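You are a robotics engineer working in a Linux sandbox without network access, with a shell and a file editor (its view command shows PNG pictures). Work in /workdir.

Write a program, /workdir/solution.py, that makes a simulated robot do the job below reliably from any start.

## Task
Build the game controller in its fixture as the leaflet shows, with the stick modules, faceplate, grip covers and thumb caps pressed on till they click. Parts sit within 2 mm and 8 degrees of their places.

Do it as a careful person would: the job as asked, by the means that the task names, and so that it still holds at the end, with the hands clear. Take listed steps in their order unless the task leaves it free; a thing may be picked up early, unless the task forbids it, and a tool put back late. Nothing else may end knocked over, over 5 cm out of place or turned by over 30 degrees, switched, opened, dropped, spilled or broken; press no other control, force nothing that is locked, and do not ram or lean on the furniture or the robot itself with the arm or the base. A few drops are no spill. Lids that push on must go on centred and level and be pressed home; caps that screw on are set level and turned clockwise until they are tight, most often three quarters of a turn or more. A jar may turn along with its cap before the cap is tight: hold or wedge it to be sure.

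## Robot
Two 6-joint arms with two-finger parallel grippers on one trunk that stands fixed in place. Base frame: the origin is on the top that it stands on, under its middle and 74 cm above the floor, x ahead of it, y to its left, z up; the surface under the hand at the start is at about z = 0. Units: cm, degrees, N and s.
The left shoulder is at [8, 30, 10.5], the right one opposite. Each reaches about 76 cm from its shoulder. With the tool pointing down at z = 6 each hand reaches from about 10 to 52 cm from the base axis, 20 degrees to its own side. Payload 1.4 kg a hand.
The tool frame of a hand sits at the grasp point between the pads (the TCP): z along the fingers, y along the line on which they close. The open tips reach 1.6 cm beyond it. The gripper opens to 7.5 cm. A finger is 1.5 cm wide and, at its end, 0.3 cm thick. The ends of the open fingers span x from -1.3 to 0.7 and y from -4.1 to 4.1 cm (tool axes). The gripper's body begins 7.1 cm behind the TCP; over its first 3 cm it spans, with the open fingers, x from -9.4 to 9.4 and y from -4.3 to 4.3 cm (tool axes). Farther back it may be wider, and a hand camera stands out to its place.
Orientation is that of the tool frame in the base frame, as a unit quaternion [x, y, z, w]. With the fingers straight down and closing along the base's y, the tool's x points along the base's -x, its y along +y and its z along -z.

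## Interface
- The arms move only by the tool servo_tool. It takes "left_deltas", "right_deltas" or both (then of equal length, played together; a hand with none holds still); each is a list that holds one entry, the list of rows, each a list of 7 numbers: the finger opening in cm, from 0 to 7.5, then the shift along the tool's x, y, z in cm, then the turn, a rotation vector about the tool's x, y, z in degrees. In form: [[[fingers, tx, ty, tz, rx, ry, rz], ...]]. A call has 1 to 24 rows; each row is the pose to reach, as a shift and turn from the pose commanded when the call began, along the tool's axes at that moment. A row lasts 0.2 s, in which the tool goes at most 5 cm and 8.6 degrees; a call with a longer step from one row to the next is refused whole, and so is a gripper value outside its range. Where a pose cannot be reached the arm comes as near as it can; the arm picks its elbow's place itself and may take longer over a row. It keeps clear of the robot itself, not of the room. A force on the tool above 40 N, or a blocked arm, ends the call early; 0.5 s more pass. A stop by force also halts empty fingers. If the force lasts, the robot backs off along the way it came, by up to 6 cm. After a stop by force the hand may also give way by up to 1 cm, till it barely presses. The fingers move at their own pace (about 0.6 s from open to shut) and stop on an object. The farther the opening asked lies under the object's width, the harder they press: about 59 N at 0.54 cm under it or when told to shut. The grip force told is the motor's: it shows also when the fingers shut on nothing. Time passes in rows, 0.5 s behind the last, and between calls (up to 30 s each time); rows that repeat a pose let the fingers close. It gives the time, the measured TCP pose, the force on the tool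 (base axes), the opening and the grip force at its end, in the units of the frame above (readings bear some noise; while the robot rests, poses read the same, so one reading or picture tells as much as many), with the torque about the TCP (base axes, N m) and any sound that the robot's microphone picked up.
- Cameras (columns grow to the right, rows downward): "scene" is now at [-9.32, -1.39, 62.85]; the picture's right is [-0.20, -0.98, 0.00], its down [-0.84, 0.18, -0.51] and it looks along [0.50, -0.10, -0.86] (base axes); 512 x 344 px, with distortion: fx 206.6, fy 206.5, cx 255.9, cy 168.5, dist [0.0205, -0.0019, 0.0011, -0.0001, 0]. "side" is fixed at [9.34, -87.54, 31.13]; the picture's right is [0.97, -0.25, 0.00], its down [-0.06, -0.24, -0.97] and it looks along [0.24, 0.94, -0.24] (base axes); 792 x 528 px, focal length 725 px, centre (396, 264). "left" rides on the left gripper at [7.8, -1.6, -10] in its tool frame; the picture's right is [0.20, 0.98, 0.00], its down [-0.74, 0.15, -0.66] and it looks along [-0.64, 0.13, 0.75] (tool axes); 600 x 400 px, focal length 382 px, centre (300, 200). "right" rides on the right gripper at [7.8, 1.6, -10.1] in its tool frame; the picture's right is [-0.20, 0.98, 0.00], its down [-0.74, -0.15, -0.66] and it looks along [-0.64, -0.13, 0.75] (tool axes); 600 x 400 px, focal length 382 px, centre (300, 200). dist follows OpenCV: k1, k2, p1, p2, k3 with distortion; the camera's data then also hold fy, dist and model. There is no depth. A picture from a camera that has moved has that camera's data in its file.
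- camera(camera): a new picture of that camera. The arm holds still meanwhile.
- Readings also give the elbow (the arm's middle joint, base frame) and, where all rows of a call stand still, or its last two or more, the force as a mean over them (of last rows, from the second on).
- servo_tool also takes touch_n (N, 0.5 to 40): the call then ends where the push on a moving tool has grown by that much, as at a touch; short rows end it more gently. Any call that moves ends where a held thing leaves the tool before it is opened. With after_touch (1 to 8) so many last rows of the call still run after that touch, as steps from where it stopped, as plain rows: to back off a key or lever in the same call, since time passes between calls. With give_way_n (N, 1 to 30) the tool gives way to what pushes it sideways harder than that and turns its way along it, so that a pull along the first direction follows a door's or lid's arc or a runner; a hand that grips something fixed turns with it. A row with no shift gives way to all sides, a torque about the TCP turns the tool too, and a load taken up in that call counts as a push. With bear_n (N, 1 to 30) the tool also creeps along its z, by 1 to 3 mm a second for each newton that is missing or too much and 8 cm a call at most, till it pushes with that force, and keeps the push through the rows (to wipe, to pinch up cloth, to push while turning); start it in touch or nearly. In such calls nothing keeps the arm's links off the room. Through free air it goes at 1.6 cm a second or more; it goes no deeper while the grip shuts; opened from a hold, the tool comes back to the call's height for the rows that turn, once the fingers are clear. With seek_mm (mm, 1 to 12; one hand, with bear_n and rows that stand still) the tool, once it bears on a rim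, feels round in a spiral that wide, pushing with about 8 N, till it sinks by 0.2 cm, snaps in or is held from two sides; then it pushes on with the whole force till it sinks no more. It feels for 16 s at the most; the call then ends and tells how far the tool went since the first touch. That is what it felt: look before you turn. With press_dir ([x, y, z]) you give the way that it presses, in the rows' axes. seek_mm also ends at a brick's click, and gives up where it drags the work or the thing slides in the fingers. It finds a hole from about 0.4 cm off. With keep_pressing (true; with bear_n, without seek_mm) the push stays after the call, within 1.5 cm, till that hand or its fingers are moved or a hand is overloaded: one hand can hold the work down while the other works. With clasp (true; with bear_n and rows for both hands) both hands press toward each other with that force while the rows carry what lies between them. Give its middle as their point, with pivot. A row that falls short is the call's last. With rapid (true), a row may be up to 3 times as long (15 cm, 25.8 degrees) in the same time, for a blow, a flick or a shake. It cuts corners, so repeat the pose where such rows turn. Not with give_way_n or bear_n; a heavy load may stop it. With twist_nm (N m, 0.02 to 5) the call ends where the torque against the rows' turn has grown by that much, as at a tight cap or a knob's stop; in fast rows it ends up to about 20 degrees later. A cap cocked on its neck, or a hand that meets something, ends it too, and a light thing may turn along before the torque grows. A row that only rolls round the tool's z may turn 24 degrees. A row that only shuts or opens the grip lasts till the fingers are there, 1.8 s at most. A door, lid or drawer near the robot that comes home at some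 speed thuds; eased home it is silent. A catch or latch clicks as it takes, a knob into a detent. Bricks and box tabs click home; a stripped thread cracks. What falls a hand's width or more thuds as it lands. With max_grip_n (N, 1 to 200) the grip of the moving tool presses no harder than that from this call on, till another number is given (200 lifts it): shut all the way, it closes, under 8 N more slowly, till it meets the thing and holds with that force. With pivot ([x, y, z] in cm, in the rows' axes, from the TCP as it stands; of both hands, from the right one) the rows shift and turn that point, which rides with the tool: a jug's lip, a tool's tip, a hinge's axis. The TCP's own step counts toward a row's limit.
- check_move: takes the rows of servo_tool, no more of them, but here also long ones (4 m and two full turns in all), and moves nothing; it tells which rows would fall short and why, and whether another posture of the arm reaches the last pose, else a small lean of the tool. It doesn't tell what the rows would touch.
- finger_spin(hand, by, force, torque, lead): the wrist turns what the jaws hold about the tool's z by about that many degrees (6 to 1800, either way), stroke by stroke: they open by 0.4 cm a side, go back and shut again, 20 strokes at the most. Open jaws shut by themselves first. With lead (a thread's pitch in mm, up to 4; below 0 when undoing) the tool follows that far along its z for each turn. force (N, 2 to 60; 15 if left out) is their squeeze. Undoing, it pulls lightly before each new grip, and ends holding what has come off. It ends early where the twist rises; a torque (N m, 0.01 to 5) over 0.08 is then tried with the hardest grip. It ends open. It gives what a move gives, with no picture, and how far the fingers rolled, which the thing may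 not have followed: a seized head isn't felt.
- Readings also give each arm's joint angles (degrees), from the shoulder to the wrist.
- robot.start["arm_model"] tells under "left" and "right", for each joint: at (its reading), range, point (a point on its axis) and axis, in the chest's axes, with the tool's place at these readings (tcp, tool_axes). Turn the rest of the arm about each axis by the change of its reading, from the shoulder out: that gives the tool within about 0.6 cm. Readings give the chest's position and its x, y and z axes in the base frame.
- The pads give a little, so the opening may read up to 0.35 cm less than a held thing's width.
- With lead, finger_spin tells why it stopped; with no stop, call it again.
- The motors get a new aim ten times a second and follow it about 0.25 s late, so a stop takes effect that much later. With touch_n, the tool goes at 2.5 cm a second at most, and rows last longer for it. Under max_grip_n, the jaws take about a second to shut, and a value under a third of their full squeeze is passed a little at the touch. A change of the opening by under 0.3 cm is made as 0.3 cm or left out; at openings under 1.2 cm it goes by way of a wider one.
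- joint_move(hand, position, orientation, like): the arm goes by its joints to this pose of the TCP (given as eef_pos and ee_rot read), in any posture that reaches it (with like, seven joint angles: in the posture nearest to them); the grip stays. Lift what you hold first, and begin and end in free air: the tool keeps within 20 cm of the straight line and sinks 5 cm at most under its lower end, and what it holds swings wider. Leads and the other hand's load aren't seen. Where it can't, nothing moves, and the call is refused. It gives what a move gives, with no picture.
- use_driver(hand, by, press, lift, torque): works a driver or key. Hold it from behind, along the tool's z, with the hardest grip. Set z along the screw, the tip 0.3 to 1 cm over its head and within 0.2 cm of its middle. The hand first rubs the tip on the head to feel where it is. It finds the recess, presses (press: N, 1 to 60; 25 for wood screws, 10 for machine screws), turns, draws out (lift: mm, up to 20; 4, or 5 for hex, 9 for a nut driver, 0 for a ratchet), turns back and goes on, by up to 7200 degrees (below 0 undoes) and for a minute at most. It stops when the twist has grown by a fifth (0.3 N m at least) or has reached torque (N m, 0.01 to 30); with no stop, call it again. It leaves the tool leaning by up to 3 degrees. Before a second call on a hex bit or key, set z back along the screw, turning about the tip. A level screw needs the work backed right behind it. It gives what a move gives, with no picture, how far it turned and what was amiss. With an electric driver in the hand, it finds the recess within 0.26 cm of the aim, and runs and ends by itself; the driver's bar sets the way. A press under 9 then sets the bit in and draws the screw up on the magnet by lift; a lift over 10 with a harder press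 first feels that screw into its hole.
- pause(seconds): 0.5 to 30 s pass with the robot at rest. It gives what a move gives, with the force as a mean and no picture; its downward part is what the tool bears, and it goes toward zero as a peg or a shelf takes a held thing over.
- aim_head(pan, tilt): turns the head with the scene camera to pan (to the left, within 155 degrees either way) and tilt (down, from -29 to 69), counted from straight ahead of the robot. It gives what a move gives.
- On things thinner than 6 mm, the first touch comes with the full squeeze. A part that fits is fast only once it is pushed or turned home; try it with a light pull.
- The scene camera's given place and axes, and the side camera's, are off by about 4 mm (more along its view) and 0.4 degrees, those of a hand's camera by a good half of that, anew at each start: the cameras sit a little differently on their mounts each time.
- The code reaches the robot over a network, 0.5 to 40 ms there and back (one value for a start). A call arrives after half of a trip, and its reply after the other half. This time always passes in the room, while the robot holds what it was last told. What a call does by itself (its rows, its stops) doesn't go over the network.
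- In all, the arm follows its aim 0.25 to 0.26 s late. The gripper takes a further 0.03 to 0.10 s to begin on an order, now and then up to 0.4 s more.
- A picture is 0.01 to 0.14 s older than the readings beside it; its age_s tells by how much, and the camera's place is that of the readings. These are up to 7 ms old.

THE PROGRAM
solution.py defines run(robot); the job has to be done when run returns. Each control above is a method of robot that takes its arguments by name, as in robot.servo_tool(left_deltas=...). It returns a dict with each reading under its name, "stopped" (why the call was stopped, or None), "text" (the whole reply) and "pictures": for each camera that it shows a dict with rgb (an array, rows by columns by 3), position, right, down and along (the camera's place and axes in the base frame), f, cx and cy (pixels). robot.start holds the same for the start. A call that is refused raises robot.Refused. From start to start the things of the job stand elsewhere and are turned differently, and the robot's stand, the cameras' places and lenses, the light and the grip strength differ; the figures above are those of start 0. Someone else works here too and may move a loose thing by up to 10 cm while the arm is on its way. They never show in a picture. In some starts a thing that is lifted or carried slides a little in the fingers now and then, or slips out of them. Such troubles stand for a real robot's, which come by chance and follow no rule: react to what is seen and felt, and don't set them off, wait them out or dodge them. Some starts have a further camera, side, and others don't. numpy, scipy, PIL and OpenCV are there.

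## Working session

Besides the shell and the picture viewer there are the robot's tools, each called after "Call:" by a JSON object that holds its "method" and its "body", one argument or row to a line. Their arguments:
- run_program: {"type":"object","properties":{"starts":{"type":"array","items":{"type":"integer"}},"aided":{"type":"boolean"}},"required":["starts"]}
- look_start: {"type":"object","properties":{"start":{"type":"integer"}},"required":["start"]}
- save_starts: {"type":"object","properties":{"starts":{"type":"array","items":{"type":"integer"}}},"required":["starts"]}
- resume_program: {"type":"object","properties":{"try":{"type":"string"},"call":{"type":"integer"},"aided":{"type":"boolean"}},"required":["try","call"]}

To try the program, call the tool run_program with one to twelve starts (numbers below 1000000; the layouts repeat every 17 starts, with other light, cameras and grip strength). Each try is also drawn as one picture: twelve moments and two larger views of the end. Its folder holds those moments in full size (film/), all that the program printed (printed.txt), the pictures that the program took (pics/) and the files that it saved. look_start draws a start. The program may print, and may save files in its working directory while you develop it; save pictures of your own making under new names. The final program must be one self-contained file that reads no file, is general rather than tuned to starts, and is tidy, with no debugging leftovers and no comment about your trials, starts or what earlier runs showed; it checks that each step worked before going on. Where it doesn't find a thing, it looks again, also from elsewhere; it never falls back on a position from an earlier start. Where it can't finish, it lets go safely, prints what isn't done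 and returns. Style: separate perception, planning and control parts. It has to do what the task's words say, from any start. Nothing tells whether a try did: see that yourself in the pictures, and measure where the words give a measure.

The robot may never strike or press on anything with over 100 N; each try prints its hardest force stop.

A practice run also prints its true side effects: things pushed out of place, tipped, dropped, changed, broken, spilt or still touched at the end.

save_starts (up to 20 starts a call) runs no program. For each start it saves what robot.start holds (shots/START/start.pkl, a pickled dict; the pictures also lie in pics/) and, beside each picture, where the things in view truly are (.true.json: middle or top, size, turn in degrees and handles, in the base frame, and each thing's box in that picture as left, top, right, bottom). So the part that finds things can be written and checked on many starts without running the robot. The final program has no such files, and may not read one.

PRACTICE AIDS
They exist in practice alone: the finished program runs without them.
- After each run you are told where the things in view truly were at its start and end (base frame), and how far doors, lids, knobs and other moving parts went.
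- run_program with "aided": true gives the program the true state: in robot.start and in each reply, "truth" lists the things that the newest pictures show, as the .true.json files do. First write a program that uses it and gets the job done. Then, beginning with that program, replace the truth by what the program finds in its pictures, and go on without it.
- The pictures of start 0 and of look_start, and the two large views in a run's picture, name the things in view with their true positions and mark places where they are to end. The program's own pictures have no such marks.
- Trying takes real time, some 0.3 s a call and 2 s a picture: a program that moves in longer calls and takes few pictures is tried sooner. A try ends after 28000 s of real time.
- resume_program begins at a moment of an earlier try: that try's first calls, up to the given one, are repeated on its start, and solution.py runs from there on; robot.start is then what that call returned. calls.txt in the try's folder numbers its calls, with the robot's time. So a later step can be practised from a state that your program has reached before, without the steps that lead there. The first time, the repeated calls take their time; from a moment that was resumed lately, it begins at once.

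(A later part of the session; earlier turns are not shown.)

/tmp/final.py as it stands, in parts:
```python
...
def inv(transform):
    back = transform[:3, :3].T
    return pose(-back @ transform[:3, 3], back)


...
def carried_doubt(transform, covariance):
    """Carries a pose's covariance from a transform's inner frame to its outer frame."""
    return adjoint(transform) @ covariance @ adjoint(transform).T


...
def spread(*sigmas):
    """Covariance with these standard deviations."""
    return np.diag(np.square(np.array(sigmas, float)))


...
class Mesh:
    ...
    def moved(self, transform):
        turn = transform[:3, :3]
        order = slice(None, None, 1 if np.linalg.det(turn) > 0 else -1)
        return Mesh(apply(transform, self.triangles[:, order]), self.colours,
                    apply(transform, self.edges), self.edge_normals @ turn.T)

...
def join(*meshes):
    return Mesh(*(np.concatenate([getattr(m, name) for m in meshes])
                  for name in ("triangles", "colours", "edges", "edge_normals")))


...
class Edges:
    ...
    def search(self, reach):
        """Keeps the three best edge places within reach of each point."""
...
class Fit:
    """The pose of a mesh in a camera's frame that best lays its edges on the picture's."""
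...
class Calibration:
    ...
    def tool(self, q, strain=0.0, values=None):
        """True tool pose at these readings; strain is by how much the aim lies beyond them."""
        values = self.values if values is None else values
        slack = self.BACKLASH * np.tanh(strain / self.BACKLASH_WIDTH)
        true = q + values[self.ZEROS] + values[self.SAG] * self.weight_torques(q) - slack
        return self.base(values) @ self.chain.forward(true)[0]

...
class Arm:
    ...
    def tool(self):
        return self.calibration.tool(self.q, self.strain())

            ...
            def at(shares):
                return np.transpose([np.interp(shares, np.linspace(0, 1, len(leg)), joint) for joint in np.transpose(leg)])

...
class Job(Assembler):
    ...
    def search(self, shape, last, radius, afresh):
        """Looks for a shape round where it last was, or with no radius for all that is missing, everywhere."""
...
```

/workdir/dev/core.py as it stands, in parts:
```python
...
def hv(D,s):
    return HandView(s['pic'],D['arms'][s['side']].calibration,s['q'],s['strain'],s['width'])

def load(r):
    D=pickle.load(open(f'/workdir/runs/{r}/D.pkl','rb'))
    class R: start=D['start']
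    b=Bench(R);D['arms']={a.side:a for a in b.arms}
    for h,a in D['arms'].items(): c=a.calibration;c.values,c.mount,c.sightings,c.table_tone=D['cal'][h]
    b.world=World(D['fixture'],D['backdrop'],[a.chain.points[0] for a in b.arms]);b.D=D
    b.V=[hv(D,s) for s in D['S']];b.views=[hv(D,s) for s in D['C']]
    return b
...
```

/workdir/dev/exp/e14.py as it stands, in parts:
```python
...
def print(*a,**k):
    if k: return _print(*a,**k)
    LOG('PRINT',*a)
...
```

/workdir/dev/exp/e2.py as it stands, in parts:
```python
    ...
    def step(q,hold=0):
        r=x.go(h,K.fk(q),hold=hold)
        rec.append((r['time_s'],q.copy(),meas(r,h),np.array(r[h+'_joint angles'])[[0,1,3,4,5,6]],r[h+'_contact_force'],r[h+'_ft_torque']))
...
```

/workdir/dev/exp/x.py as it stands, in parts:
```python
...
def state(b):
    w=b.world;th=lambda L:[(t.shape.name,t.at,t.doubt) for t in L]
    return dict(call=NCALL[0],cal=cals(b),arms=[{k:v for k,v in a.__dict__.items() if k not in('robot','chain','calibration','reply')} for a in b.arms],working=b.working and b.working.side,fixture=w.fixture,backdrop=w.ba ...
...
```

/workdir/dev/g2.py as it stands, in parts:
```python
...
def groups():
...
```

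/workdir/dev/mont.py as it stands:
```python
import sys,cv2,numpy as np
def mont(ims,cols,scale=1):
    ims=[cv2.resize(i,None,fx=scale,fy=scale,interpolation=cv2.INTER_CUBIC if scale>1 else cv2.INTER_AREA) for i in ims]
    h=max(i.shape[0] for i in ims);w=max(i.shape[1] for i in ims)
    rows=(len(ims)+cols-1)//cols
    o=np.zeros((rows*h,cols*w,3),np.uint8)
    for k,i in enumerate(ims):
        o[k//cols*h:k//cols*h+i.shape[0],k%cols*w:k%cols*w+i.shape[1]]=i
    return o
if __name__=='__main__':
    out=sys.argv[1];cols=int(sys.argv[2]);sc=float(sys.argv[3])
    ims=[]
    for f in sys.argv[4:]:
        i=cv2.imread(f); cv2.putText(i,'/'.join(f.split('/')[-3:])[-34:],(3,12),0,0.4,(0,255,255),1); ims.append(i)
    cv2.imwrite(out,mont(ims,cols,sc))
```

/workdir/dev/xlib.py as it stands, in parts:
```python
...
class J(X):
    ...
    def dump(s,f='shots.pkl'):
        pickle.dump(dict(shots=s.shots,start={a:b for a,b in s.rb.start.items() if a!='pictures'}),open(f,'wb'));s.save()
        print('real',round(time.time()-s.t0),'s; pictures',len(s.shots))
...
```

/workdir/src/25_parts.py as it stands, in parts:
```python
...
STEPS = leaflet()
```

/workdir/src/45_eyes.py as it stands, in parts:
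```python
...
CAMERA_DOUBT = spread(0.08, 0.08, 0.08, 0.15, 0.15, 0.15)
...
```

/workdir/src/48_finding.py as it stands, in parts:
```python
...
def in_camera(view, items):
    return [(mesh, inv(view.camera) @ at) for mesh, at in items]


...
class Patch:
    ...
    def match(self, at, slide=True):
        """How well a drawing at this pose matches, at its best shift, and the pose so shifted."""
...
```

```bash
cd /workdir; cat src/30_fitting.py; sed -n 1,261p src/10_geometry.py | grep -n "^def \|^class \|    def "
```

```text
# =====================================================================================
# Perception, part 1: drawing meshes into a camera and fitting their edges to a picture
# =====================================================================================


class View:
    """A picture with its lens. Poses given to its methods lead from a mesh to the camera."""

    def __init__(self, picture):
        self.rgb = np.ascontiguousarray(picture["rgb"], np.uint8)
        self.f = float(picture["f"])
        self.centre = np.array([picture["cx"], picture["cy"]], float) - 0.5
        self.height, self.width = self.rgb.shape[:2]
        self.smooth = cv2.GaussianBlur(self.rgb.astype(np.float32), (0, 0), 0.6)
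        self.hidden = None

    def project(self, points):
        return points[..., :2] / np.maximum(points[..., 2:], 0.1) * self.f + self.centre

    def rays(self, pixels):
        xy = (np.asarray(pixels, float) - self.centre) / self.f
        return np.concatenate([xy, np.ones_like(xy[..., :1])], -1)

    def window(self, points, margin):
        pixels = self.project(points)
        low = np.clip(np.floor(pixels.min(0)) - margin, 0, (self.width, self.height))
        high = np.clip(np.ceil(pixels.max(0)) + margin + 1, 0, (self.width, self.height))
        return (*low.astype(int), *high.astype(int))


def expand(first, counts):
    """For runs of consecutive integers: which run each member is of, and its value."""
    run = np.repeat(np.arange(len(counts)), counts)
    return run, np.arange(len(run)) + (first - np.cumsum(counts) + counts)[run]


class Drawing:
    """Z-buffer of the items [(mesh, pose), ...] within a window of a view."""

    def __init__(self, view, items, window, up):
        self.x0, self.y0, x1, y1 = window
        width, height = max(x1 - self.x0, 1), max(y1 - self.y0, 1)
        corners = np.concatenate([apply(at, mesh.triangles) for mesh, at in items])
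        normals = np.concatenate([mesh.normals @ at[:3, :3].T for mesh, at in items])
        owners = np.concatenate([np.full(len(mesh.normals), k) for k, (mesh, _) in enumerate(items)])
        colours = np.concatenate([mesh.colours for mesh, _ in items])
        offset = (normals * corners[:, 0]).sum(1)
        pixels = view.project(corners) - (self.x0, self.y0)
        low, high = pixels.min(1), pixels.max(1)
        keep = ((offset < -1e-4) & (corners[..., 2].min(1) > 0.5) & (high >= 0).all(1)
                & (low <= (width - 1, height - 1)).all(1))
        pixels, normals, offset = pixels[keep], normals[keep], offset[keep]
        slope = normals[:, :2] / (view.f * offset[:, None])
        planes = np.c_[slope, normals[:, 2] / offset + slope @ ((self.x0, self.y0) - view.centre)]
        top = np.maximum(np.ceil(low[keep, 1]), 0).astype(int)
        bottom = np.minimum(np.floor(high[keep, 1]), height - 1).astype(int)
        of_row, y = expand(top, np.maximum(bottom - top + 1, 0))
        a, b = pixels[of_row], np.roll(pixels, -1, 1)[of_row]
        share = (y[:, None] - a[..., 1]) / (b[..., 1] - a[..., 1] + 1e-12)
        x = a[..., 0] + share * (b[..., 0] - a[..., 0])
        crosses = (share >= 0) & (share <= 1)
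        left = np.clip(np.ceil(np.where(crosses, x, 1e6).min(1)), 0, width).astype(int)
        right = np.clip(np.floor(np.where(crosses, x, -1e6).max(1)), -1, width - 1).astype(int)
        span, x = expand(left, np.maximum(right - left + 1, 0))
        nearness = (planes[of_row, 1] * y + planes[of_row, 2])[span] + planes[of_row, 0][span] * x
        buffer = np.zeros(width * height, np.int64)
        np.maximum.at(buffer, (y * width)[span] + x, ((nearness * 1e8).astype(np.int64) << 16) + of_row[span] + 1)
        self.face = (buffer & 0xFFFF).reshape(height, width)
        self.planes = np.vstack([np.zeros(3), planes])
        self.owners = np.r_[-1, owners[keep]]
        self.normals = np.vstack([up, normals])
        self.paints = np.vstack([np.zeros(3), colours[keep]])
        self.mirrors = (self.paints == POLISHED).all(1) & (self.normals @ up < 0.5)
        self.paints[self.mirrors] = MIRRORED_TABLE
        self.shades = 0.7 + 0.3 * np.maximum(self.normals @ up, -0.5)

    def faces_at(self, pixels):
        height, width = self.face.shape
        x = np.clip(np.rint(pixels[..., 0]).astype(int) - self.x0, 0, width - 1)
        y = np.clip(np.rint(pixels[..., 1]).astype(int) - self.y0, 0, height - 1)
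        return self.face[y, x]

    def depth(self, faces, pixels):
        plane = self.planes[faces]
        nearness = (plane[..., :2] * (pixels - (self.x0, self.y0))).sum(-1) + plane[..., 2]
        return 1 / np.maximum(nearness, 1e-4)


class Edges:
    """Points on a mesh's visible edges, with the places where the picture has such an edge."""

    def __init__(self, view, mesh, at, others, up, ground, spacing=3.0, drawing=None):
        self.view = view
        eye = inv(at)[:3, 3]
        facing = (mesh.edge_normals * (eye - mesh.edges[:, :1])).sum(2) > 0
        sharp = (mesh.edge_normals[:, 0] * mesh.edge_normals[:, 1]).sum(1) < 0.8
        ends = apply(at, mesh.edges)
        which = np.flatnonzero(((facing[:, 0] != facing[:, 1]) | facing[:, 0] & sharp) & (ends[..., 2].min(1) > 1))
        ends = view.project(ends[which])
        along = ends[:, 1] - ends[:, 0]
        length = np.linalg.norm(along, axis=1)
        counts = np.where(length > 1, np.maximum(np.rint(length / spacing), 1), 0).astype(int)
        run, k = expand(np.zeros(len(counts), int), counts)
        self.edge, self.share = which[run], ((k + 0.5) / counts[run])[:, None]
        self.weight = np.minimum(length[run] / counts[run] / spacing, 1)
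        self.points = mesh.edges[self.edge, 0] * (1 - self.share) + mesh.edges[self.edge, 1] * self.share
        self.normal = (unit(along) @ np.array([[0.0, 1.0], [-1.0, 0.0]]))[run]
        self.pixels = view.project(apply(at, self.points))
        self._keep(((self.pixels > 2) & (self.pixels < (view.width - 3, view.height - 3))).all(1))
        if view.hidden is not None:
            self._keep(~view.hidden[self.pixels[:, 1].astype(int), self.pixels[:, 0].astype(int)])
        self.contrast = np.zeros((len(self.edge), 3))
        self.outline = np.zeros(len(self.edge), bool)
        if not len(self.edge):
            return
        placed = apply(at, self.points)
        drawing = drawing or Drawing(view, [(mesh, at)] + list(others), view.window(placed, 5), up)
        offsets = np.array([-2.4, -1.0, 0.0, 1.0, 2.4])
        faces = drawing.faces_at(self.pixels[:, None] + offsets[:, None] * self.normal[:, None])
        gap = drawing.depth(faces, self.pixels[:, None]) - placed[:, 2:]
        owners = drawing.owners[faces]
        paints = np.where(owners[..., None] < 0, ground, drawing.paints[faces])
        colours = paints * drawing.shades[faces][..., None]
        self.contrast = colours[:, 3] - colours[:, 1]
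        self.outline = (owners[:, 1] == 0) != (owners[:, 3] == 0)
        strength = np.abs(self.contrast).max(1)
        crowding = np.maximum(np.abs(colours[:, 0] - colours[:, 1]), np.abs(colours[:, 4] - colours[:, 3])).max(1)
        self.weight *= np.where(crowding > 0.5 * strength, 0.3, 1.0)
        rounded = ~sharp[self.edge] & (gap[:, 1:4].max(1) > 0.1) & (gap[:, 1:4].min(1) > -0.7)
        covered = (gap[:, 1:4] < -0.04).any(1) & ~rounded | ((gap < -0.3) & (owners > 0)).any(1)
        self._keep(~covered & ((strength > 2) | self.outline))

    def _keep(self, chosen):
        for name in ("edge", "share", "weight", "points", "normal", "pixels", "contrast", "outline"):
            if hasattr(self, name):
                setattr(self, name, getattr(self, name)[chosen])

    def responses(self, reach):
        """How much the picture looks like the expected edge, each pixel along the normals."""
        across = np.arange(-reach - 2, reach + 3)[:, None] * self.normal[:, None] + self.pixels[:, None]
        along = self.normal[:, None, ::-1] * (1.2, -1.2)
        profile = sum(cv2.remap(self.view.smooth, (across + k * along).astype(np.float32), None,
                                cv2.INTER_LINEAR, borderMode=cv2.BORDER_REPLICATE) for k in (-1, 0, 1)) / 3
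        change = profile[:, 2:] - profile[:, :-2]
        light = change.mean(2)
        level = profile[:, 1:-1] + 4
        tint = change - level * (light / level.mean(2))[..., None]
        wanted_light = self.contrast.mean(1)
        wanted_tint = self.contrast - wanted_light[:, None]
        coloured = np.linalg.norm(wanted_tint, axis=1) > 12
        certain = np.where(coloured, np.abs(wanted_light) > 45, np.abs(wanted_light) > 4)
        light = light * np.where(wanted_light < 0, -1, 1)[:, None]
        light = np.where(light > 0, light, -light * np.where(certain, 0.25, 1.0)[:, None])
        agreeing = ((change - change.mean(2, keepdims=True)) * unit(wanted_tint)[:, None]).sum(2)
        hue = np.linalg.norm(tint, axis=2)
        response = np.where(coloured[:, None], np.hypot(np.maximum(agreeing, 0), 0.6 * light), light)
        response *= np.where(coloured[:, None] & (agreeing < 0) & (hue > 4), 0.3, 1.0)
        if self.view.hidden is not None:
            x = np.clip(across[:, 1:-1, 0], 0, self.view.width - 1).astype(int)
            y = np.clip(across[:, 1:-1, 1], 0, self.view.height - 1).astype(int)
            response[self.view.hidden[y, x]] = 0
        return response

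    def search(self, reach):
        """Keeps the three best edge places within reach of each point."""
        response = self.responses(reach)
        before, middle, after = response[:, :-2], response[:, 1:-1], response[:, 2:]
        peak = np.where((middle >= before) & (middle > after), middle, 0)
        best = np.argsort(-peak, 1)[:, :3]
        fine = 0.5 * (after - before) / np.maximum(2 * middle - before - after, 1e-6)
        self.found = best - reach + np.clip(np.take_along_axis(fine, best, 1), -0.5, 0.5)
        strength = np.take_along_axis(peak, best, 1)
        self.trust = strength ** 2 / (strength ** 2 + 25) * np.sqrt(strength / np.maximum(strength[:, :1], 1e-6))

    def residuals(self, at, scale):
        """Pixel distances to the likeliest edge places, their weights, and their slopes by position."""
        placed = apply(at, self.points)
        moved = ((self.view.project(placed) - self.pixels) * self.normal).sum(1)
        distance = moved[:, None] - self.found
        belief = self.trust / (1 + (distance / scale) ** 2) ** 2
        rows, best = np.arange(len(moved)), belief.argmax(1)
        depth = np.maximum(placed[:, 2:], 0.1)
        slope = np.c_[self.normal, -(self.normal * placed[:, :2] / depth).sum(1)] * self.view.f / depth
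        return distance[rows, best], belief[rows, best] * self.weight, slope @ at[:3, :3]

    def equations(self, at, scale):
        """Normal equations for a twist in the mesh's frame."""
        distance, weight, slope = self.residuals(at, scale)
        jacobian = np.c_[slope, np.cross(self.points, slope) * DEG]
        return (jacobian.T * weight) @ jacobian, (jacobian.T * weight) @ distance

    def support(self, at):
        """Share of the expected edges that the picture shows in place."""
        return self.residuals(at, 1.5)[1].sum() / max(self.weight.sum(), 1e-6)


def weakened(information, pull, doubt):
    """Normal equations after adding an error of this covariance to what they measure."""
    keep = np.linalg.inv(np.eye(6) + information @ doubt)
    return keep @ information, keep @ pull


class Fit:
    """The pose of a mesh in a camera's frame that best lays its edges on the picture's."""

    FINE = ((6, 3, 2), (3, 1.5, 1))
    ROUGH = ((12, 6, 3), *FINE)
    WIDE = ((20, 10, 5), *ROUGH)
    PIXEL_NOISE, SHAPE_NOISE = 0.8, 0.02

    def __init__(self, view, mesh, expected, covariance, others=(), stages=FINE, at=None):
        """Others, as [(mesh, pose), ...], stand still in the camera's frame."""
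        self.at = expected if at is None else at
        prior, self.information, self.support = np.linalg.inv(covariance), np.zeros((6, 6)), 0.0
        spacing = 4.0 if mesh.size > 10 else 2.0
        ray = np.r_[inv(expected)[:3, 3], 0, 0, 0] * self.SHAPE_NOISE / mesh.size
        doubt = np.outer(ray, ray) + spread(0.005, 0.005, 0.005, *[self.SHAPE_NOISE / mesh.size / DEG] * 3)
        for reach, first, last in stages:
            self.edges = Edges(view, mesh, self.at, others, view.up, TABLE, spacing)
            if len(self.edges.edge) < 8:
                break
            self.edges.search(reach)
            for scale in np.geomspace(first, last, 4):
                terms = (term * spacing / 4 / self.PIXEL_NOISE ** 2 for term in self.edges.equations(self.at, scale))
                self.information, vector = weakened(*terms, doubt)
                away = twist_of(inv(expected) @ self.at)
                self.at = self.at @ step_of(-np.linalg.solve(self.information + prior, vector + prior @ away))
            self.support = self.edges.support(self.at)
        self.covariance = np.linalg.inv(self.information + prior)
        self.pull = (self.information + prior) @ twist_of(inv(expected) @ self.at)


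def aimed(view, at, shift):
    """The pose after turning the camera so that the mesh moves by these pixels."""
    old = unit(at[:3, 3])
    new = unit(view.rays(view.project(at[:3, 3]) + shift))
    return pose(rotation=rot(np.cross(old, new) / DEG)) @ at


def peaks(score, count, apart):
    """Columns and rows of the highest separate peaks."""
    score, found = score.copy(), []
    for _ in range(count):
        row, column = np.unravel_index(score.argmax(), score.shape)
        found.append((column, row))
        score[max(row - apart, 0):row + apart + 1, max(column - apart, 0):column + apart + 1] = -np.inf
    return np.array(found)


def likely_shifts(view, mesh, at, up, reach, count, scale=3):
    """Pixel shifts at which a drawing of the mesh looks most like the picture."""
    drawing = Drawing(view, [(mesh, at)], (0, 0, view.width, view.height), up)
    drawn = drawing.face > 0
    painted = np.where(drawn[..., None], (drawing.paints * drawing.shades[:, None])[drawing.face], TABLE)
    seen = np.ones(drawn.shape) if view.hidden is None else ~view.hidden

    def small(image):
        return cv2.resize(image.astype(np.float32), None, fx=1 / scale, fy=1 / scale, interpolation=cv2.INTER_AREA)

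    def features(image, mask):
        light = np.log(image + 10)
        feature = np.dstack([light.mean(2), 1.5 * (light[..., 2] - light[..., 0])])
        weight = mask[..., None]
        local = cv2.GaussianBlur(feature * weight, (0, 0), 8) / (cv2.GaussianBlur(mask, (0, 0), 8)[..., None] + 1e-3)
        return np.clip(feature - local, -0.5, 0.5) * weight

    margin = reach // scale
    picture = cv2.copyMakeBorder(features(small(view.smooth), small(seen)), *[margin] * 4, cv2.BORDER_CONSTANT)
    pattern = features(small(painted), small(cv2.dilate(drawn.astype(np.uint8), np.ones((15, 15)))))
    return (peaks(cv2.matchTemplate(picture, pattern, cv2.TM_CCORR), count, 3) - margin) * scale
28:def rot(vector):
33:def rotvec(matrix):
37:def pose(position=(0, 0, 0), rotation=None):
45:def flat(x=0.0, y=0.0, z=0.0, yaw=0.0):
49:def inv(transform):
54:def apply(transform, points):
58:def carried(transforms, points):
63:def lowest(transforms, points):
67:def step_of(twist):
72:def twist_of(transform):
76:def skew(v):
80:def adjoint(transform):
89:def carried_doubt(transform, covariance):
94:def tilt_of(transform):
98:def wrap(angle, period=360.0):
102:def unit(v):
106:def spread(*sigmas):
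111:def rect(x0, x1, y0, y1):
115:def arc(x, y, radius, first, last, count):
120:def circle(x, y, radius, count=20):
124:def counterclockwise(outline):
130:def inset(outline, distance):
139:def inside(outline, points):
147:def triangles_of(loops):
171:class Mesh:
174:    def __init__(self, triangles, colours, edges, edge_normals):
181:    def moved(self, transform):
187:    def mirrored(self):
191:def join(*meshes):
196:def both_sides(mesh):
200:def loft(levels, colour, holes=(), top_colour=None):
227:def prism(outline, low, high, colour, holes=(), top_colour=None):
231:def frame(outline, width, low, high, colour):
235:def lathe(profile, colour, x=0.0, y=0.0, count=20):
240:def post(radius, low, high, colour, x=0.0, y=0.0):
244:def pebble(x0, x1, y0, y1, low, high, radius, colour):
246:    def outline(r):
254:def distances(points, a, b):
260:def both(half):
```

```bash
cd /workdir; cat dev/core.py; cat dev/exp/e14.py; cat dev/rep.sh; ls runs | tail -12; grep -n "CHECK\|LOWERED" runs/050_start1039/log.txt | head -20
```

```text
import glob,pickle,sys,os,time,json
for _f in sorted(glob.glob('/workdir/src/*.py')):
    exec(compile(open(_f).read(),_f,'exec'))
np.set_printoptions(precision=3,suppress=True,linewidth=200,legacy="1.25")
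LOG=SHOW=lambda *a:None
from mont import mont
def camT(p): return pose(p['position'],Rotation.from_matrix(np.array([p['right'],p['down'],p['along']]).T).as_matrix())
def meas(r,h): return pose(r[h+'_eef_pos'],Rotation.from_quat(r[h+'_ee_rot']).as_matrix())
def overlay(view,E,at,zoom=2,box=None,gain=200,gamma=.7,size=None):
    if box is None: box=(0,0,view.width,view.height)
    x0,y0,x1,y1=box
    if size: zoom=size/max(x1-x0,y1-y0)
    M=np.array([[zoom,0,-(x0-.5)*zoom-.5],[0,zoom,-(y0-.5)*zoom-.5]])
    im=cv2.warpAffine(view.rgb[...,::-1].copy(),M,(int((x1-x0)*zoom),int((y1-y0)*zoom)),flags=cv2.INTER_CUBIC)
    im=(255*np.clip(im/gain,0,1)**gamma).astype(np.uint8)
    for e,a in zip(E,at):
        if not len(e.edge): continue
        p=view.project(apply(a,e.points))@M[:,:2].T+M[:,2]
        w=e.residuals(a,1.5)[1]/np.maximum(e.weight,1e-6) if hasattr(e,'found') else np.ones(len(p))
        for q,ww in zip(p,w): cv2.circle(im,tuple(int(v) for v in q*8),8,(0,255,0) if ww>.35 else (0,0,255),-1,cv2.LINE_AA,3)
    return im[::-1,::-1].copy()
def loadrun(r):
    D=pickle.load(open(f'/workdir/runs/{r}/D2.pkl','rb'))
    class R: start=D['start']
    D['arms']={h:Arm(R,h) for h in('left','right')}
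    for h,a in D['arms'].items(): a.calibration.values,a.calibration.mount,a.calibration.sightings=D['cal'][h]
    return D
def hv(D,s):
    return HandView(s['pic'],D['arms'][s['side']].calibration,s['q'],s['strain'],s['width'])

def load(r):
    D=pickle.load(open(f'/workdir/runs/{r}/D.pkl','rb'))
    class R: start=D['start']
    b=Bench(R);D['arms']={a.side:a for a in b.arms}
    for h,a in D['arms'].items(): c=a.calibration;c.values,c.mount,c.sightings,c.table_tone=D['cal'][h]
    b.world=World(D['fixture'],D['backdrop'],[a.chain.points[0] for a in b.arms]);b.D=D
    b.V=[hv(D,s) for s in D['S']];b.views=[hv(D,s) for s in D['C']]
    return b
def mosaic(V,cell=.2,z=.4,box=(0,70,-75,75)):
    x,y=np.mgrid[box[0]:box[1]:cell,box[2]:box[3]:cell];P=np.dstack([x,y,0*x+z]);o=np.zeros(x.shape+(3,),np.uint8);best=np.zeros(x.shape)
    for v in V:
        c,ok=v.sample(v.rgb,P);d=v.camera[:3,3]-P;q=ok*d[...,2]/(d**2).sum(-1);k=q>best;o[k]=c[k][:,::-1];best[k]=q[k]
    return o
def crops(V,things,n=3,size=150):
    o=[]
    for th in things:
        for v in best_views(V,apply(th.at,th.shape.hull),n):
            seen=inv(v.camera)@th.at;f=Fit(v,th.shape.mesh,seen,carried_doubt(inv(seen),CAMERA_DOUBT));c=v.project(apply(seen,th.shape.middle));r=.9*th.shape.size*v.f/seen[2,3]+6
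            o.append(overlay(v,[f.edges],[f.at],box=(c[0]-r,c[1]-r,c[0]+r,c[1]+r),size=size))
    return o
def yaw_of(m): return np.arctan2(m[1, 0] - m[0, 1], m[0, 0] + m[1, 1]) / DEG
_print=print
def print(*a,**k):
    if k: return _print(*a,**k)
    LOG('PRINT',*a)
def run(robot):
    robot=Counted(robot);k0=0;RESUME=None
    #RESUME
    if RESUME:
        r,k0=RESUME;b=restore(robot,pickle.load(open(f'/workdir/runs/{r}/state{k0}.pkl','rb')),Job)
    else: b=Job(robot)
    k=-1
    try:
        if not RESUME: b.prepare()
        for k,st in list(enumerate(STEPS))[k0:]:
            pickle.dump(state(b),open(f'state{k}.pkl','wb'));LOG('=====',k,st.shape.name)
            b.do(st)
        _print('done')
    except MISHAPS as t:
        _print(k,t);LOG(traceback.format_exc())
    finally:
        try: b.working and b.park()
        except Trouble: _print('unparked')
        save(b);import resource;_print(round(time.time()-T00),resource.getrusage(0).ru_maxrss//1000,'MB')
# usage: rep.sh NNN  - short digest of troubles in each run
for r in /workdir/runs/$1_*; do echo "## $(basename $r)"; awk '/=====/{k=$3} /TROUBLE|SEARCHED|SLID|leant|snap.*xx|Error/{ if($2=="SEARCHED") s=$2" "$3; else if($2=="SLID") s="SLID"; else {s=substr($0,index($0,$3),48)}; printf "%s@%s %s; ",k,$1,s} END{print ""}' $r/log.txt | cut -c1-${2:-600}; done
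048_start1026
048_start1029
048_start1030
048_start1053
049_start1032
049_start1033
050_start1039
050_start1044
050_start1045
050_start1048
050_start1054
050_start1070
29:233 LOWERED [-0.02  0.03  0.12  0.95  0.26 -0.59] 0.43 0.14
30:237 CHECK 0.75 0.75 [-0.   -0.01 -0.01  0.11 -1.13 -0.17] [0.75]
70:305 LOWERED [-0.03  0.01 -0.   -0.39  1.39  0.09] 0.43 0.11
71:309 CHECK 0.76 0.7 [-0.   -0.   -0.01 -0.13 -1.05  1.07] [0.76]
104:362 LOWERED [-0.06 -0.01  0.29 -0.86 -0.82 -0.51] 0.48 0.08
105:366 CHECK 0.93 0.79 [ 0.01 -0.02  0.04  0.14 -0.26  0.18] [0.93]
135:410 LOWERED [-0.01  0.04 -0.12 -1.48  0.9  -0.5 ] 0.71 0.23
136:414 CHECK 0.69 0.97 [-0.04  0.02 -0.07 -0.44  5.02 -0.46] [0.69 0.6 ]
167:459 LOWERED [-0.01  0.01  0.3  -0.45  1.06  1.01] 0.71 0.29
168:463 CHECK 0.77 0.93 [-0.01  0.    0.04 -0.85  3.33 -0.97] [0.77 0.74]
202:510 LOWERED [-0.01 -0.03  0.39 -0.62  0.9   0.11] 1.03 0.05
203:514 CHECK 0.87 0.81 [-0.   -0.02  0.01 -0.07  0.14  0.15] [0.87 0.79]
250:593 LOWERED [-0.01 -0.02  0.07 -1.78  0.73 -0.27] 0.3 0.38
278:638 LOWERED [ 0.02  0.03  0.18  0.85  0.25 -0.16] 0.3 0.53
324:700 LOWERED [-0.02 -0.    0.13  1.29  0.52 -0.35] 0.45 0.61
360:755 LOWERED [-0.04 -0.06  0.2  -2.17  2.67  0.35] 0.45 0.51
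395:804 LOWERED [-0.04  0.05  0.05 -0.32  0.61  0.18] 0.45 0.71
428:851 LOWERED [-0.03  0.01  0.59  0.43  2.52 -0.96] 1.29 0.29
429:855 CHECK 0.9 0.83 [ 0.01 -0.    0.04  0.12  0.63  0.  ] [0.9  0.8  0.74]
459:896 LOWERED [ 0.04  0.05  0.38  3.31 -2.06 -0.53] 1.29 0.02
```

```bash
cd /workdir; cat dev/exp/x.py; cat /tmp/bs.py; nproc
```

```text
import traceback
T00=time.time()
np.set_printoptions(precision=2,suppress=True,linewidth=250,legacy='1.25')
_log=open('log.txt','w');NCALL=[0];SHOTS=[]
def LOG(*a): print(NCALL[0],*a,file=_log,flush=True)
def packed(v): return dict(pic=dict(rgb=v.rgb,f=v.f,cx=v.centre[0]+.5,cy=v.centre[1]+.5),q=v.q,strain=v.strain,width=v.opening,side=v.side,call=v.call)
def SHOW(view,fit):
    im=view.rgb[...,::-1].copy();im=(255*np.clip(im/220,0,1)**.75).astype(np.uint8);im=cv2.resize(im,None,fx=2,fy=2,interpolation=cv2.INTER_CUBIC);e=fit.edges
    if len(e.edge)>=8:
        for q,w in zip(view.project(apply(fit.at,e.points))*2+.5,e.residuals(fit.at,1.5)[1]/np.maximum(e.weight,1e-6)): cv2.circle(im,tuple(int(v) for v in q*8),8,(0,255,0) if w>.35 else (0,0,255),-1,cv2.LINE_AA,3)
    cv2.imwrite(f'fit_{NCALL[0]:04d}.jpg',im[::-1,::-1])
_look=Arm.look
def _l(arm):
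    v=_look(arm);v.opening=arm.width;v.side=arm.side;v.call=NCALL[0];SHOTS.append(packed(v));return v
Arm.look=_l
SENDS=[];_send=Arm.send
def _s(arm,aims,**k):
    q0,a0=arm.q.copy(),arm.aim.copy();r=_send(arm,aims,**k);J=arm.chain.jacobian(arm.q)
    SENDS.append(dict(call=NCALL[0],side=arm.side,kind=sys._getframe(1).f_code.co_name,q0=q0,a0=a0,aims=np.array(aims)[-4:],n=len(aims),q1=arm.q.copy(),brk=arm.breakaway.copy(),wt=arm.calibration.weight_torques(arm.q),
        tau=J[:3].T/DEG/100@arm.force+J[3:].T@np.array(arm.reply[arm.side+'_ft_torque'])));return r
Arm.send=_s
HOLDS=[];_hi,_ht=Hold.__init__,Hold.track
def _rec(h,view,world,kind,**k): HOLDS.append(dict(kind=kind,call=view.call,shape=h.shape.name,usual=h.pose.copy(),width=h.width,camera=view.camera,mount=view.mount,loose=[(t.shape.name,t.at) for t in world.loose if t is not h.thing],seated=[(t.shape.name,t.at) for t in world.seated],**k))
WORLD=[None]
def _i(h,arm,thing,grasp,view,world): WORLD[0]=world;at=thing.at.copy();_hi(h,arm,thing,grasp,view,world);_rec(h,view,world,'grip',at=at,tools=grasp.tools)
def _k(h,view,world,*a): _rec(h,view,WORLD[0],'track',fixture=world[0][1] if world else None);return _ht(h,view,world,*a)
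Hold.__init__,Hold.track=_i,_k
_ti=Trouble.__init__
def _t(s,m): LOG('TROUBLE',m);_ti(s,m)
Trouble.__init__=_t
def cals(b): return {a.side:(a.calibration.values,a.calibration.mount,a.calibration.sightings,a.calibration.table_tone) for a in b.arms}
class Counted:
    def __init__(s,r): s.r=r;s.start=r.start;s.Refused=r.Refused
    def __getattr__(s,n):
        f=getattr(s.r,n)
        def g(**k):
            o=f(**k);NCALL[0]+=1
            for l in o['text'].split('\n'):
                if n!='camera' and l and not l.startswith(('left_','right_','chest','head pan','time_s')) and 'joints allow' not in l and 'every row is in' not in l and 'stops so far' not in l: LOG('  >>',l[:250])
            return o
        return g
def state(b):
    w=b.world;th=lambda L:[(t.shape.name,t.at,t.doubt) for t in L]
    return dict(call=NCALL[0],cal=cals(b),arms=[{k:v for k,v in a.__dict__.items() if k not in('robot','chain','calibration','reply')} for a in b.arms],working=b.working and b.working.side,fixture=w.fixture,backdrop=w.backdrop,trays=w.trays,mounts=w.mounts.astype(np.float16),loose=th(w.loose),seated=th(w.seated),C=[packed(b.views[0])],start={k:v for k,v in b.robot.start.items()})
def restore(robot,D,cls=None):
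    class R: start=D['start']
    b=(cls or Assembler)(R);sh={s.shape.name:s.shape for s in STEPS};b.robot=robot;robot.start=D['start']
    for a,d in zip(b.arms,D['arms']):
        a.__dict__.update(d);a.robot=robot;c=a.calibration;c.values,c.mount,c.sightings,c.table_tone=D['cal'][a.side]
        if a.side==D['working']: b.working=a
    w=b.world=World(D['fixture'],D['backdrop'],[a.chain.points[0] for a in b.arms]);w.trays=D['trays'];w.mounts=D.get('mounts',w.mounts).astype(np.float32)
    w.loose,w.seated=([Thing(sh[n],at,d) for n,at,d in D[k]] for k in('loose','seated'))
    s=D['C'][0];v=HandView(s['pic'],next(a for a in b.arms if a.side==s['side']).calibration,s['q'],s['strain'],s['width']);v.opening=s['width'];v.side=s['side'];v.call=0;b.views=[v];NCALL[0]=D['call']
    return b
def save(b):
    if b.world: pickle.dump(dict(state(b),S=[packed(v) for v in getattr(b,'survey',[])],C=[packed(v) for v in b.views],shots=SHOTS,sends=SENDS,holds=HOLDS),open('D.pkl','wb'))
def yaw_of(m): return np.arctan2(m[1, 0] - m[0, 1], m[0, 0] + m[1, 1]) / DEG
import glob,re
rows=[]
for f in sorted(glob.glob('/workdir/runs/0[345]*/log.txt')):
    t=open(f).read();m=re.search(r'===== 2 battery.*?(===== 3|\Z)',t,re.S)
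    if not m: continue
    cur=None;mv=None
    for l in m[0].split('\n'):
        if ' MOVE ' in l: mv=re.search(r'MOVE (\w+).*pitch (-?\d+) w ([\d.]+)',l).groups()
        if ' grip ' in l and mv: cur=[f.split('/')[3],mv,[]];rows.append(cur)
        if 'LOWERED' in l and cur:
            v=re.findall(r'-?[\d.]+',l.split('LOWERED')[1]);cur[2].append(f"{v[2]}/{v[7] if len(v)>7 else '?'}")
for w in ('4.6','3.0'):
    print(w)
    for r in rows:
        if r[1][2]==w and r[2]: print('  ',r[0],r[1][0][0],r[1][1],' '.join(r[2]))
2
```

```bash
cd /workdir/dev; cat > _a.py <<'E'
from shell import *
import re
out=[]
for r in sys.argv[1:]:
    b=load(r);D=b.D;sh={s.shape.name:s.shape for s in STEPS}
    S=[pickle.load(open(f,'rb')) for f in sorted(glob.glob(f'../runs/{r}/state*.pkl'),key=lambda f:int(re.findall(r'state(\d+)',f)[0]))]
    shots={s['call']:s for s in D['shots']};k=0
    for l in open(f'../runs/{r}/log.txt'):
        if '=====' in l: k=int(l.split()[2])
        m=re.match(r'(\d+) (CHECK|LOWERED)',l)
        if not m or int(m[1]) not in shots: continue
        s=shots[int(m[1])];v=hv(D,s);F=b.world.fixture;st=S[k];step=STEPS[k]
        mesh=join(SH,*(sh[n].mesh.moved(inv(F)@at) for n,at,d in st['seated']))
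        h=[h for h in D['holds'] if h['call']==s['call']]
        oth=in_camera(v,[(sh[x['shape']].mesh,v.tool@x['usual']) for x in h[:1]] or [(step.shape.mesh,F@step.seat)])
        seen=inv(v.camera)@F;db=carried_doubt(inv(seen),4*CAMERA_DOUBT)
        a=Fit(v,join(BASE,mesh),seen,db,oth,Fit.ROUGH)
        g=Fit(v,mesh,a.at,a.covariance+spread(.06,.06,.01,.1,.1,.8),oth+[(BASE,a.at)],Fit.FINE)
        d=(inv(a.at)@g.at@step.seat-step.seat)[:3,3]
        if m[2]=='CHECK':
            f=Fit(v,step.shape.mesh,a.at@step.seat,spread(.15,.15,.02,2,2,3),[(join(BASE,mesh),a.at)],Fit.ROUGH)
            e=[(inv(x.at)@f.at-step.seat)[:3,3] for x in (a,g)]
            out.append((r,k,'C',d,e[0],e[1],f.support,a.support,g.support))
        else:
            vals=[float(x) for x in re.findall(r'-?[\d.]+',l.split('LOWERED')[1])]
            out.append((r,k,'L',d,np.array(vals[:3]),vals[6]-vals[2],s['call'],a.support,g.support))
pickle.dump(out,open('/tmp/shell_%s.pkl'%sys.argv[1],'wb'))
E
export OMP_NUM_THREADS=1 OPENBLAS_NUM_THREADS=1
(python3 _a.py 048_start1026 048_start1029 048_start1030 048_start1053 049_start1032 049_start1033 &  python3 _a.py 050_start1039 050_start1045 050_start1048 050_start1054 050_start1070; wait)
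cat > /tmp/an.py <<'E'
import pickle,glob,numpy as np
np.set_printoptions(precision=3,suppress=True,linewidth=200)
o=[x for f in glob.glob('/tmp/shell_*.pkl') for x in pickle.load(open(f,'rb'))]
for k in range(19):
    c=[x for x in o if x[1]==k and x[2]=='C' and x[6]>.55 and np.hypot(*x[4][:2])<.25]
    L=[x for x in o if x[1]==k and x[2]=='L']
    s='%2d n%2d'%(k,len(L))+' d rms '+str(np.sqrt(np.mean([x[3]**2 for x in L],0)))+' sup %.2f %.2f'%(np.mean([x[7] for x in L]),np.mean([x[8] for x in L]))
    if c: s+='  check whole '+str(np.sqrt(np.mean([x[4][:2]**2 for x in c],0)))+' shell '+str(np.sqrt(np.mean([x[5][:2]**2 for x in c],0)))
    print(s)
for x in o:
    if x[2]=='L' and x[5]<.12 and x[1] not in (6,7): print(x[0],x[1],x[6],'d',x[3],'off',x[4],'depth %.2f'%x[5])
E
python3 /tmp/an.py
```

```text
 0 n16 d rms [0.024 0.007 0.013] sup 0.71 0.76  check whole [0.015 0.032] shell [0.018 0.031]
 1 n19 d rms [0.027 0.008 0.017] sup 0.72 0.78  check whole [0.027 0.019] shell [0.019 0.02 ]
 2 n16 d rms [0.005 0.004 0.002] sup 0.73 0.79  check whole [0.034 0.034] shell [0.036 0.033]
 3 n12 d rms [0.011 0.015 0.016] sup 0.70 0.71  check whole [0.033 0.015] shell [0.037 0.021]
 4 n16 d rms [0.014 0.011 0.024] sup 0.71 0.72  check whole [0.034 0.035] shell [0.028 0.043]
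 5 n14 d rms [0.016 0.011 0.004] sup 0.65 0.54  check whole [0.015 0.038] shell [0.006 0.03 ]
 6 n11 d rms [0.014 0.004 0.005] sup 0.70 0.70
 7 n12 d rms [0.009 0.021 0.005] sup 0.66 0.68
 8 n11 d rms [0.024 0.008 0.014] sup 0.67 0.68
 9 n13 d rms [0.018 0.012 0.009] sup 0.69 0.69  check whole [0.013 0.015] shell [0.027 0.03 ]
10 n11 d rms [0.009 0.009 0.005] sup 0.66 0.58
11 n13 d rms [0.016 0.014 0.016] sup 0.73 0.73  check whole [0.018 0.023] shell [0.024 0.023]
12 n13 d rms [0.01  0.011 0.01 ] sup 0.73 0.76  check whole [0.023 0.019] shell [0.026 0.022]
13 n11 d rms [0.016 0.006 0.009] sup 0.76 0.77  check whole [0.026 0.019] shell [0.034 0.016]
14 n14 d rms [0.026 0.031 0.006] sup 0.73 0.76  check whole [0.029 0.023] shell [0.029 0.032]
15 n17 d rms [0.007 0.008 0.013] sup 0.74 0.75  check whole [0.033 0.035] shell [0.033 0.038]
16 n18 d rms [0.016 0.023 0.027] sup 0.71 0.74  check whole [0.016 0.029] shell [0.014 0.024]
17 n11 d rms [0.009 0.007 0.004] sup 0.73 0.74  check whole [0.013 0.021] shell [0.014 0.02 ]
18 n12 d rms [0.008 0.006 0.004] sup 0.72 0.71  check whole [0.016 0.029] shell [0.018 0.026]
048_start1026 9 758 d [-0.023  0.011 -0.005] off [-0.    0.11  0.58] depth -0.13
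048_start1026 9 769 d [-0.013  0.009 -0.008] off [-0.01  0.07  0.47] depth -0.02
048_start1053 4 589 d [-0.015 -0.004 -0.024] off [0.03 0.18 0.67] depth 0.04
048_start1053 4 607 d [-0.01  -0.002 -0.02 ] off [0.04 0.24 0.71] depth 0.00
048_start1053 4 630 d [ 0.     0.003 -0.01 ] off [0.11 0.29 0.74] depth -0.03
048_start1053 4 643 d [ 0.001  0.001 -0.009] off [0.04 0.21 0.74] depth -0.03
048_start1053 4 666 d [ 0.003  0.009 -0.006] off [0.03 0.18 0.72] depth -0.01
049_start1033 16 1525 d [-0.005 -0.006 -0.01 ] off [0.01 0.03 1.23] depth 0.06
049_start1033 16 1551 d [-0.003 -0.007 -0.012] off [0.01 0.05 1.31] depth -0.02
049_start1033 16 1567 d [ 0.002 -0.006 -0.012] off [0.03 0.06 1.26] depth 0.03
049_start1033 16 1582 d [ 0.007 -0.006 -0.013] off [0.01 0.07 1.29] depth 0.00
050_start1045 0 279 d [ 0.023  0.011 -0.018] off [-0.02 -0.08  0.34] depth 0.09
050_start1045 0 299 d [ 0.021  0.01  -0.017] off [-0.01 -0.1   0.41] depth 0.02
050_start1045 0 318 d [ 0.02   0.009 -0.015] off [-0.01 -0.1   0.45] depth -0.02
050_start1045 0 347 d [ 0.024  0.013 -0.016] off [-0.01 -0.1   0.43] depth 0.00
050_start1045 1 499 d [-0.006  0.     0.006] off [0.14 0.03 0.37] depth 0.06
050_start1045 1 532 d [-0.006 -0.     0.004] off [0.11 0.05 0.39] depth 0.04
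050_start1045 1 552 d [-0.007  0.     0.005] off [0.13 0.08 0.38] depth 0.05
050_start1045 2 962 d [-0.006  0.001  0.   ] off [0.02 0.03 0.38] depth 0.10
050_start1045 2 983 d [-0.001  0.003 -0.   ] off [0.   0.02 0.42] depth 0.06
050_start1045 2 999 d [0.002 0.002 0.002] off [-0.    0.03  0.49] depth -0.01
050_start1045 2 1028 d [0.003 0.001 0.001] off [-0.01  0.    0.48] depth 0.00
050_start1045 2 1046 d [ 0.002 -0.001  0.001] off [-0.02  0.02  0.48] depth 0.00
050_start1048 1 292 d [ 0.022 -0.005 -0.01 ] off [-0.01  0.02  0.36] depth 0.07
050_start1070 5 467 d [-0.009  0.003  0.003] off [-0.11  0.14  1.1 ] depth -0.07
050_start1070 5 591 d [-0.008  0.019  0.003] off [-0.07 -0.26  1.03] depth 0.00
```

```bash
cat > /tmp/ms.py <<'E'
import glob,re,collections,numpy as np
st=collections.defaultdict(list)
for f in sorted(glob.glob('/workdir/runs/0[345]*/log.txt')):
    if f.split('/')[3][:3]<'036': continue
    cur=None;mv=None;k=-1
    for l in open(f):
        if '=====' in l: k=int(l.split()[2])
        if ' MOVE ' in l: mv=re.search(r'MOVE (\w+).*pitch (-?\d+) w ([\d.]+)',l).groups()
        if ' grip ' in l and mv:
            cur=[f.split('/')[3],mv,0];w=round(float(l.split()[3]),2)
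            st[{1:0,4:3,7:6,9:8,12:11,13:11,14:11,18:17}.get(k,k),w].append(cur)
        if 'LOWERED' in l and cur: cur[2]+=1
for key in sorted(st):
    n=[c[2] for c in st[key] if c[2]]
    if n: print(key,len(n),'hist',np.bincount(n,minlength=6)[1:],'pitches of 3+:',[c[1][1] for c in st[key] if c[2]>2])
E
python3 /tmp/ms.py
```

```text
Traceback (most recent call last):
  File "/tmp/ms.py", line 10, in <module>
    cur=[f.split('/')[3],mv,0];w=round(float(l.split()[3]),2)
                                       ~~~~~^^^^^^^^^^^^^^
ValueError: could not convert string to float: 'left'
```

```bash
sed -i "s/if ' grip ' in l and mv/if l.split()[1:2]==['grip'] and mv/; s/if ' MOVE ' in l/if l.split()[1:2]==['MOVE']/" /tmp/ms.py; python3 /tmp/ms.py
```

```text
(0, 1.6) 52 hist [47  2  1  0  2] pitches of 3+: ['10', '-10', '0']
(0, 2.09) 13 hist [12  0  0  0  1] pitches of 3+: ['-20']
(2, 4.6) 36 hist [31  0  0  0  5] pitches of 3+: ['-20', '-20', '-20', '0', '-20']
(3, 1.33) 52 hist [42  9  0  0  1] pitches of 3+: ['-10']
(3, 2.42) 9 hist [7 2 0 0 0] pitches of 3+: []
(5, 0.8) 2 hist [2 0 0 0 0] pitches of 3+: []
(5, 4.33) 26 hist [25  0  0  1  0] pitches of 3+: ['10']
(6, 1.58) 37 hist [36  1  0  0  0] pitches of 3+: []
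(6, 1.88) 16 hist [16  0  0  0  0] pitches of 3+: []
(8, 3.2) 9 hist [8 1 0 0 0] pitches of 3+: []
(8, 3.75) 43 hist [43  0  0  0  0] pitches of 3+: []
(10, 5.67) 25 hist [24  1  0  0  0] pitches of 3+: []
(11, 1.07) 101 hist [83 16  1  0  1] pitches of 3+: ['-10', '39']
(15, 0.84) 23 hist [16  6  1  0  0] pitches of 3+: ['0']
(15, 1.74) 3 hist [3 0 0 0 0] pitches of 3+: []
(16, 2.54) 26 hist [19  6  0  0  1] pitches of 3+: ['20']
(17, 1.77) 50 hist [48  1  1  0  0] pitches of 3+: ['-8']
```

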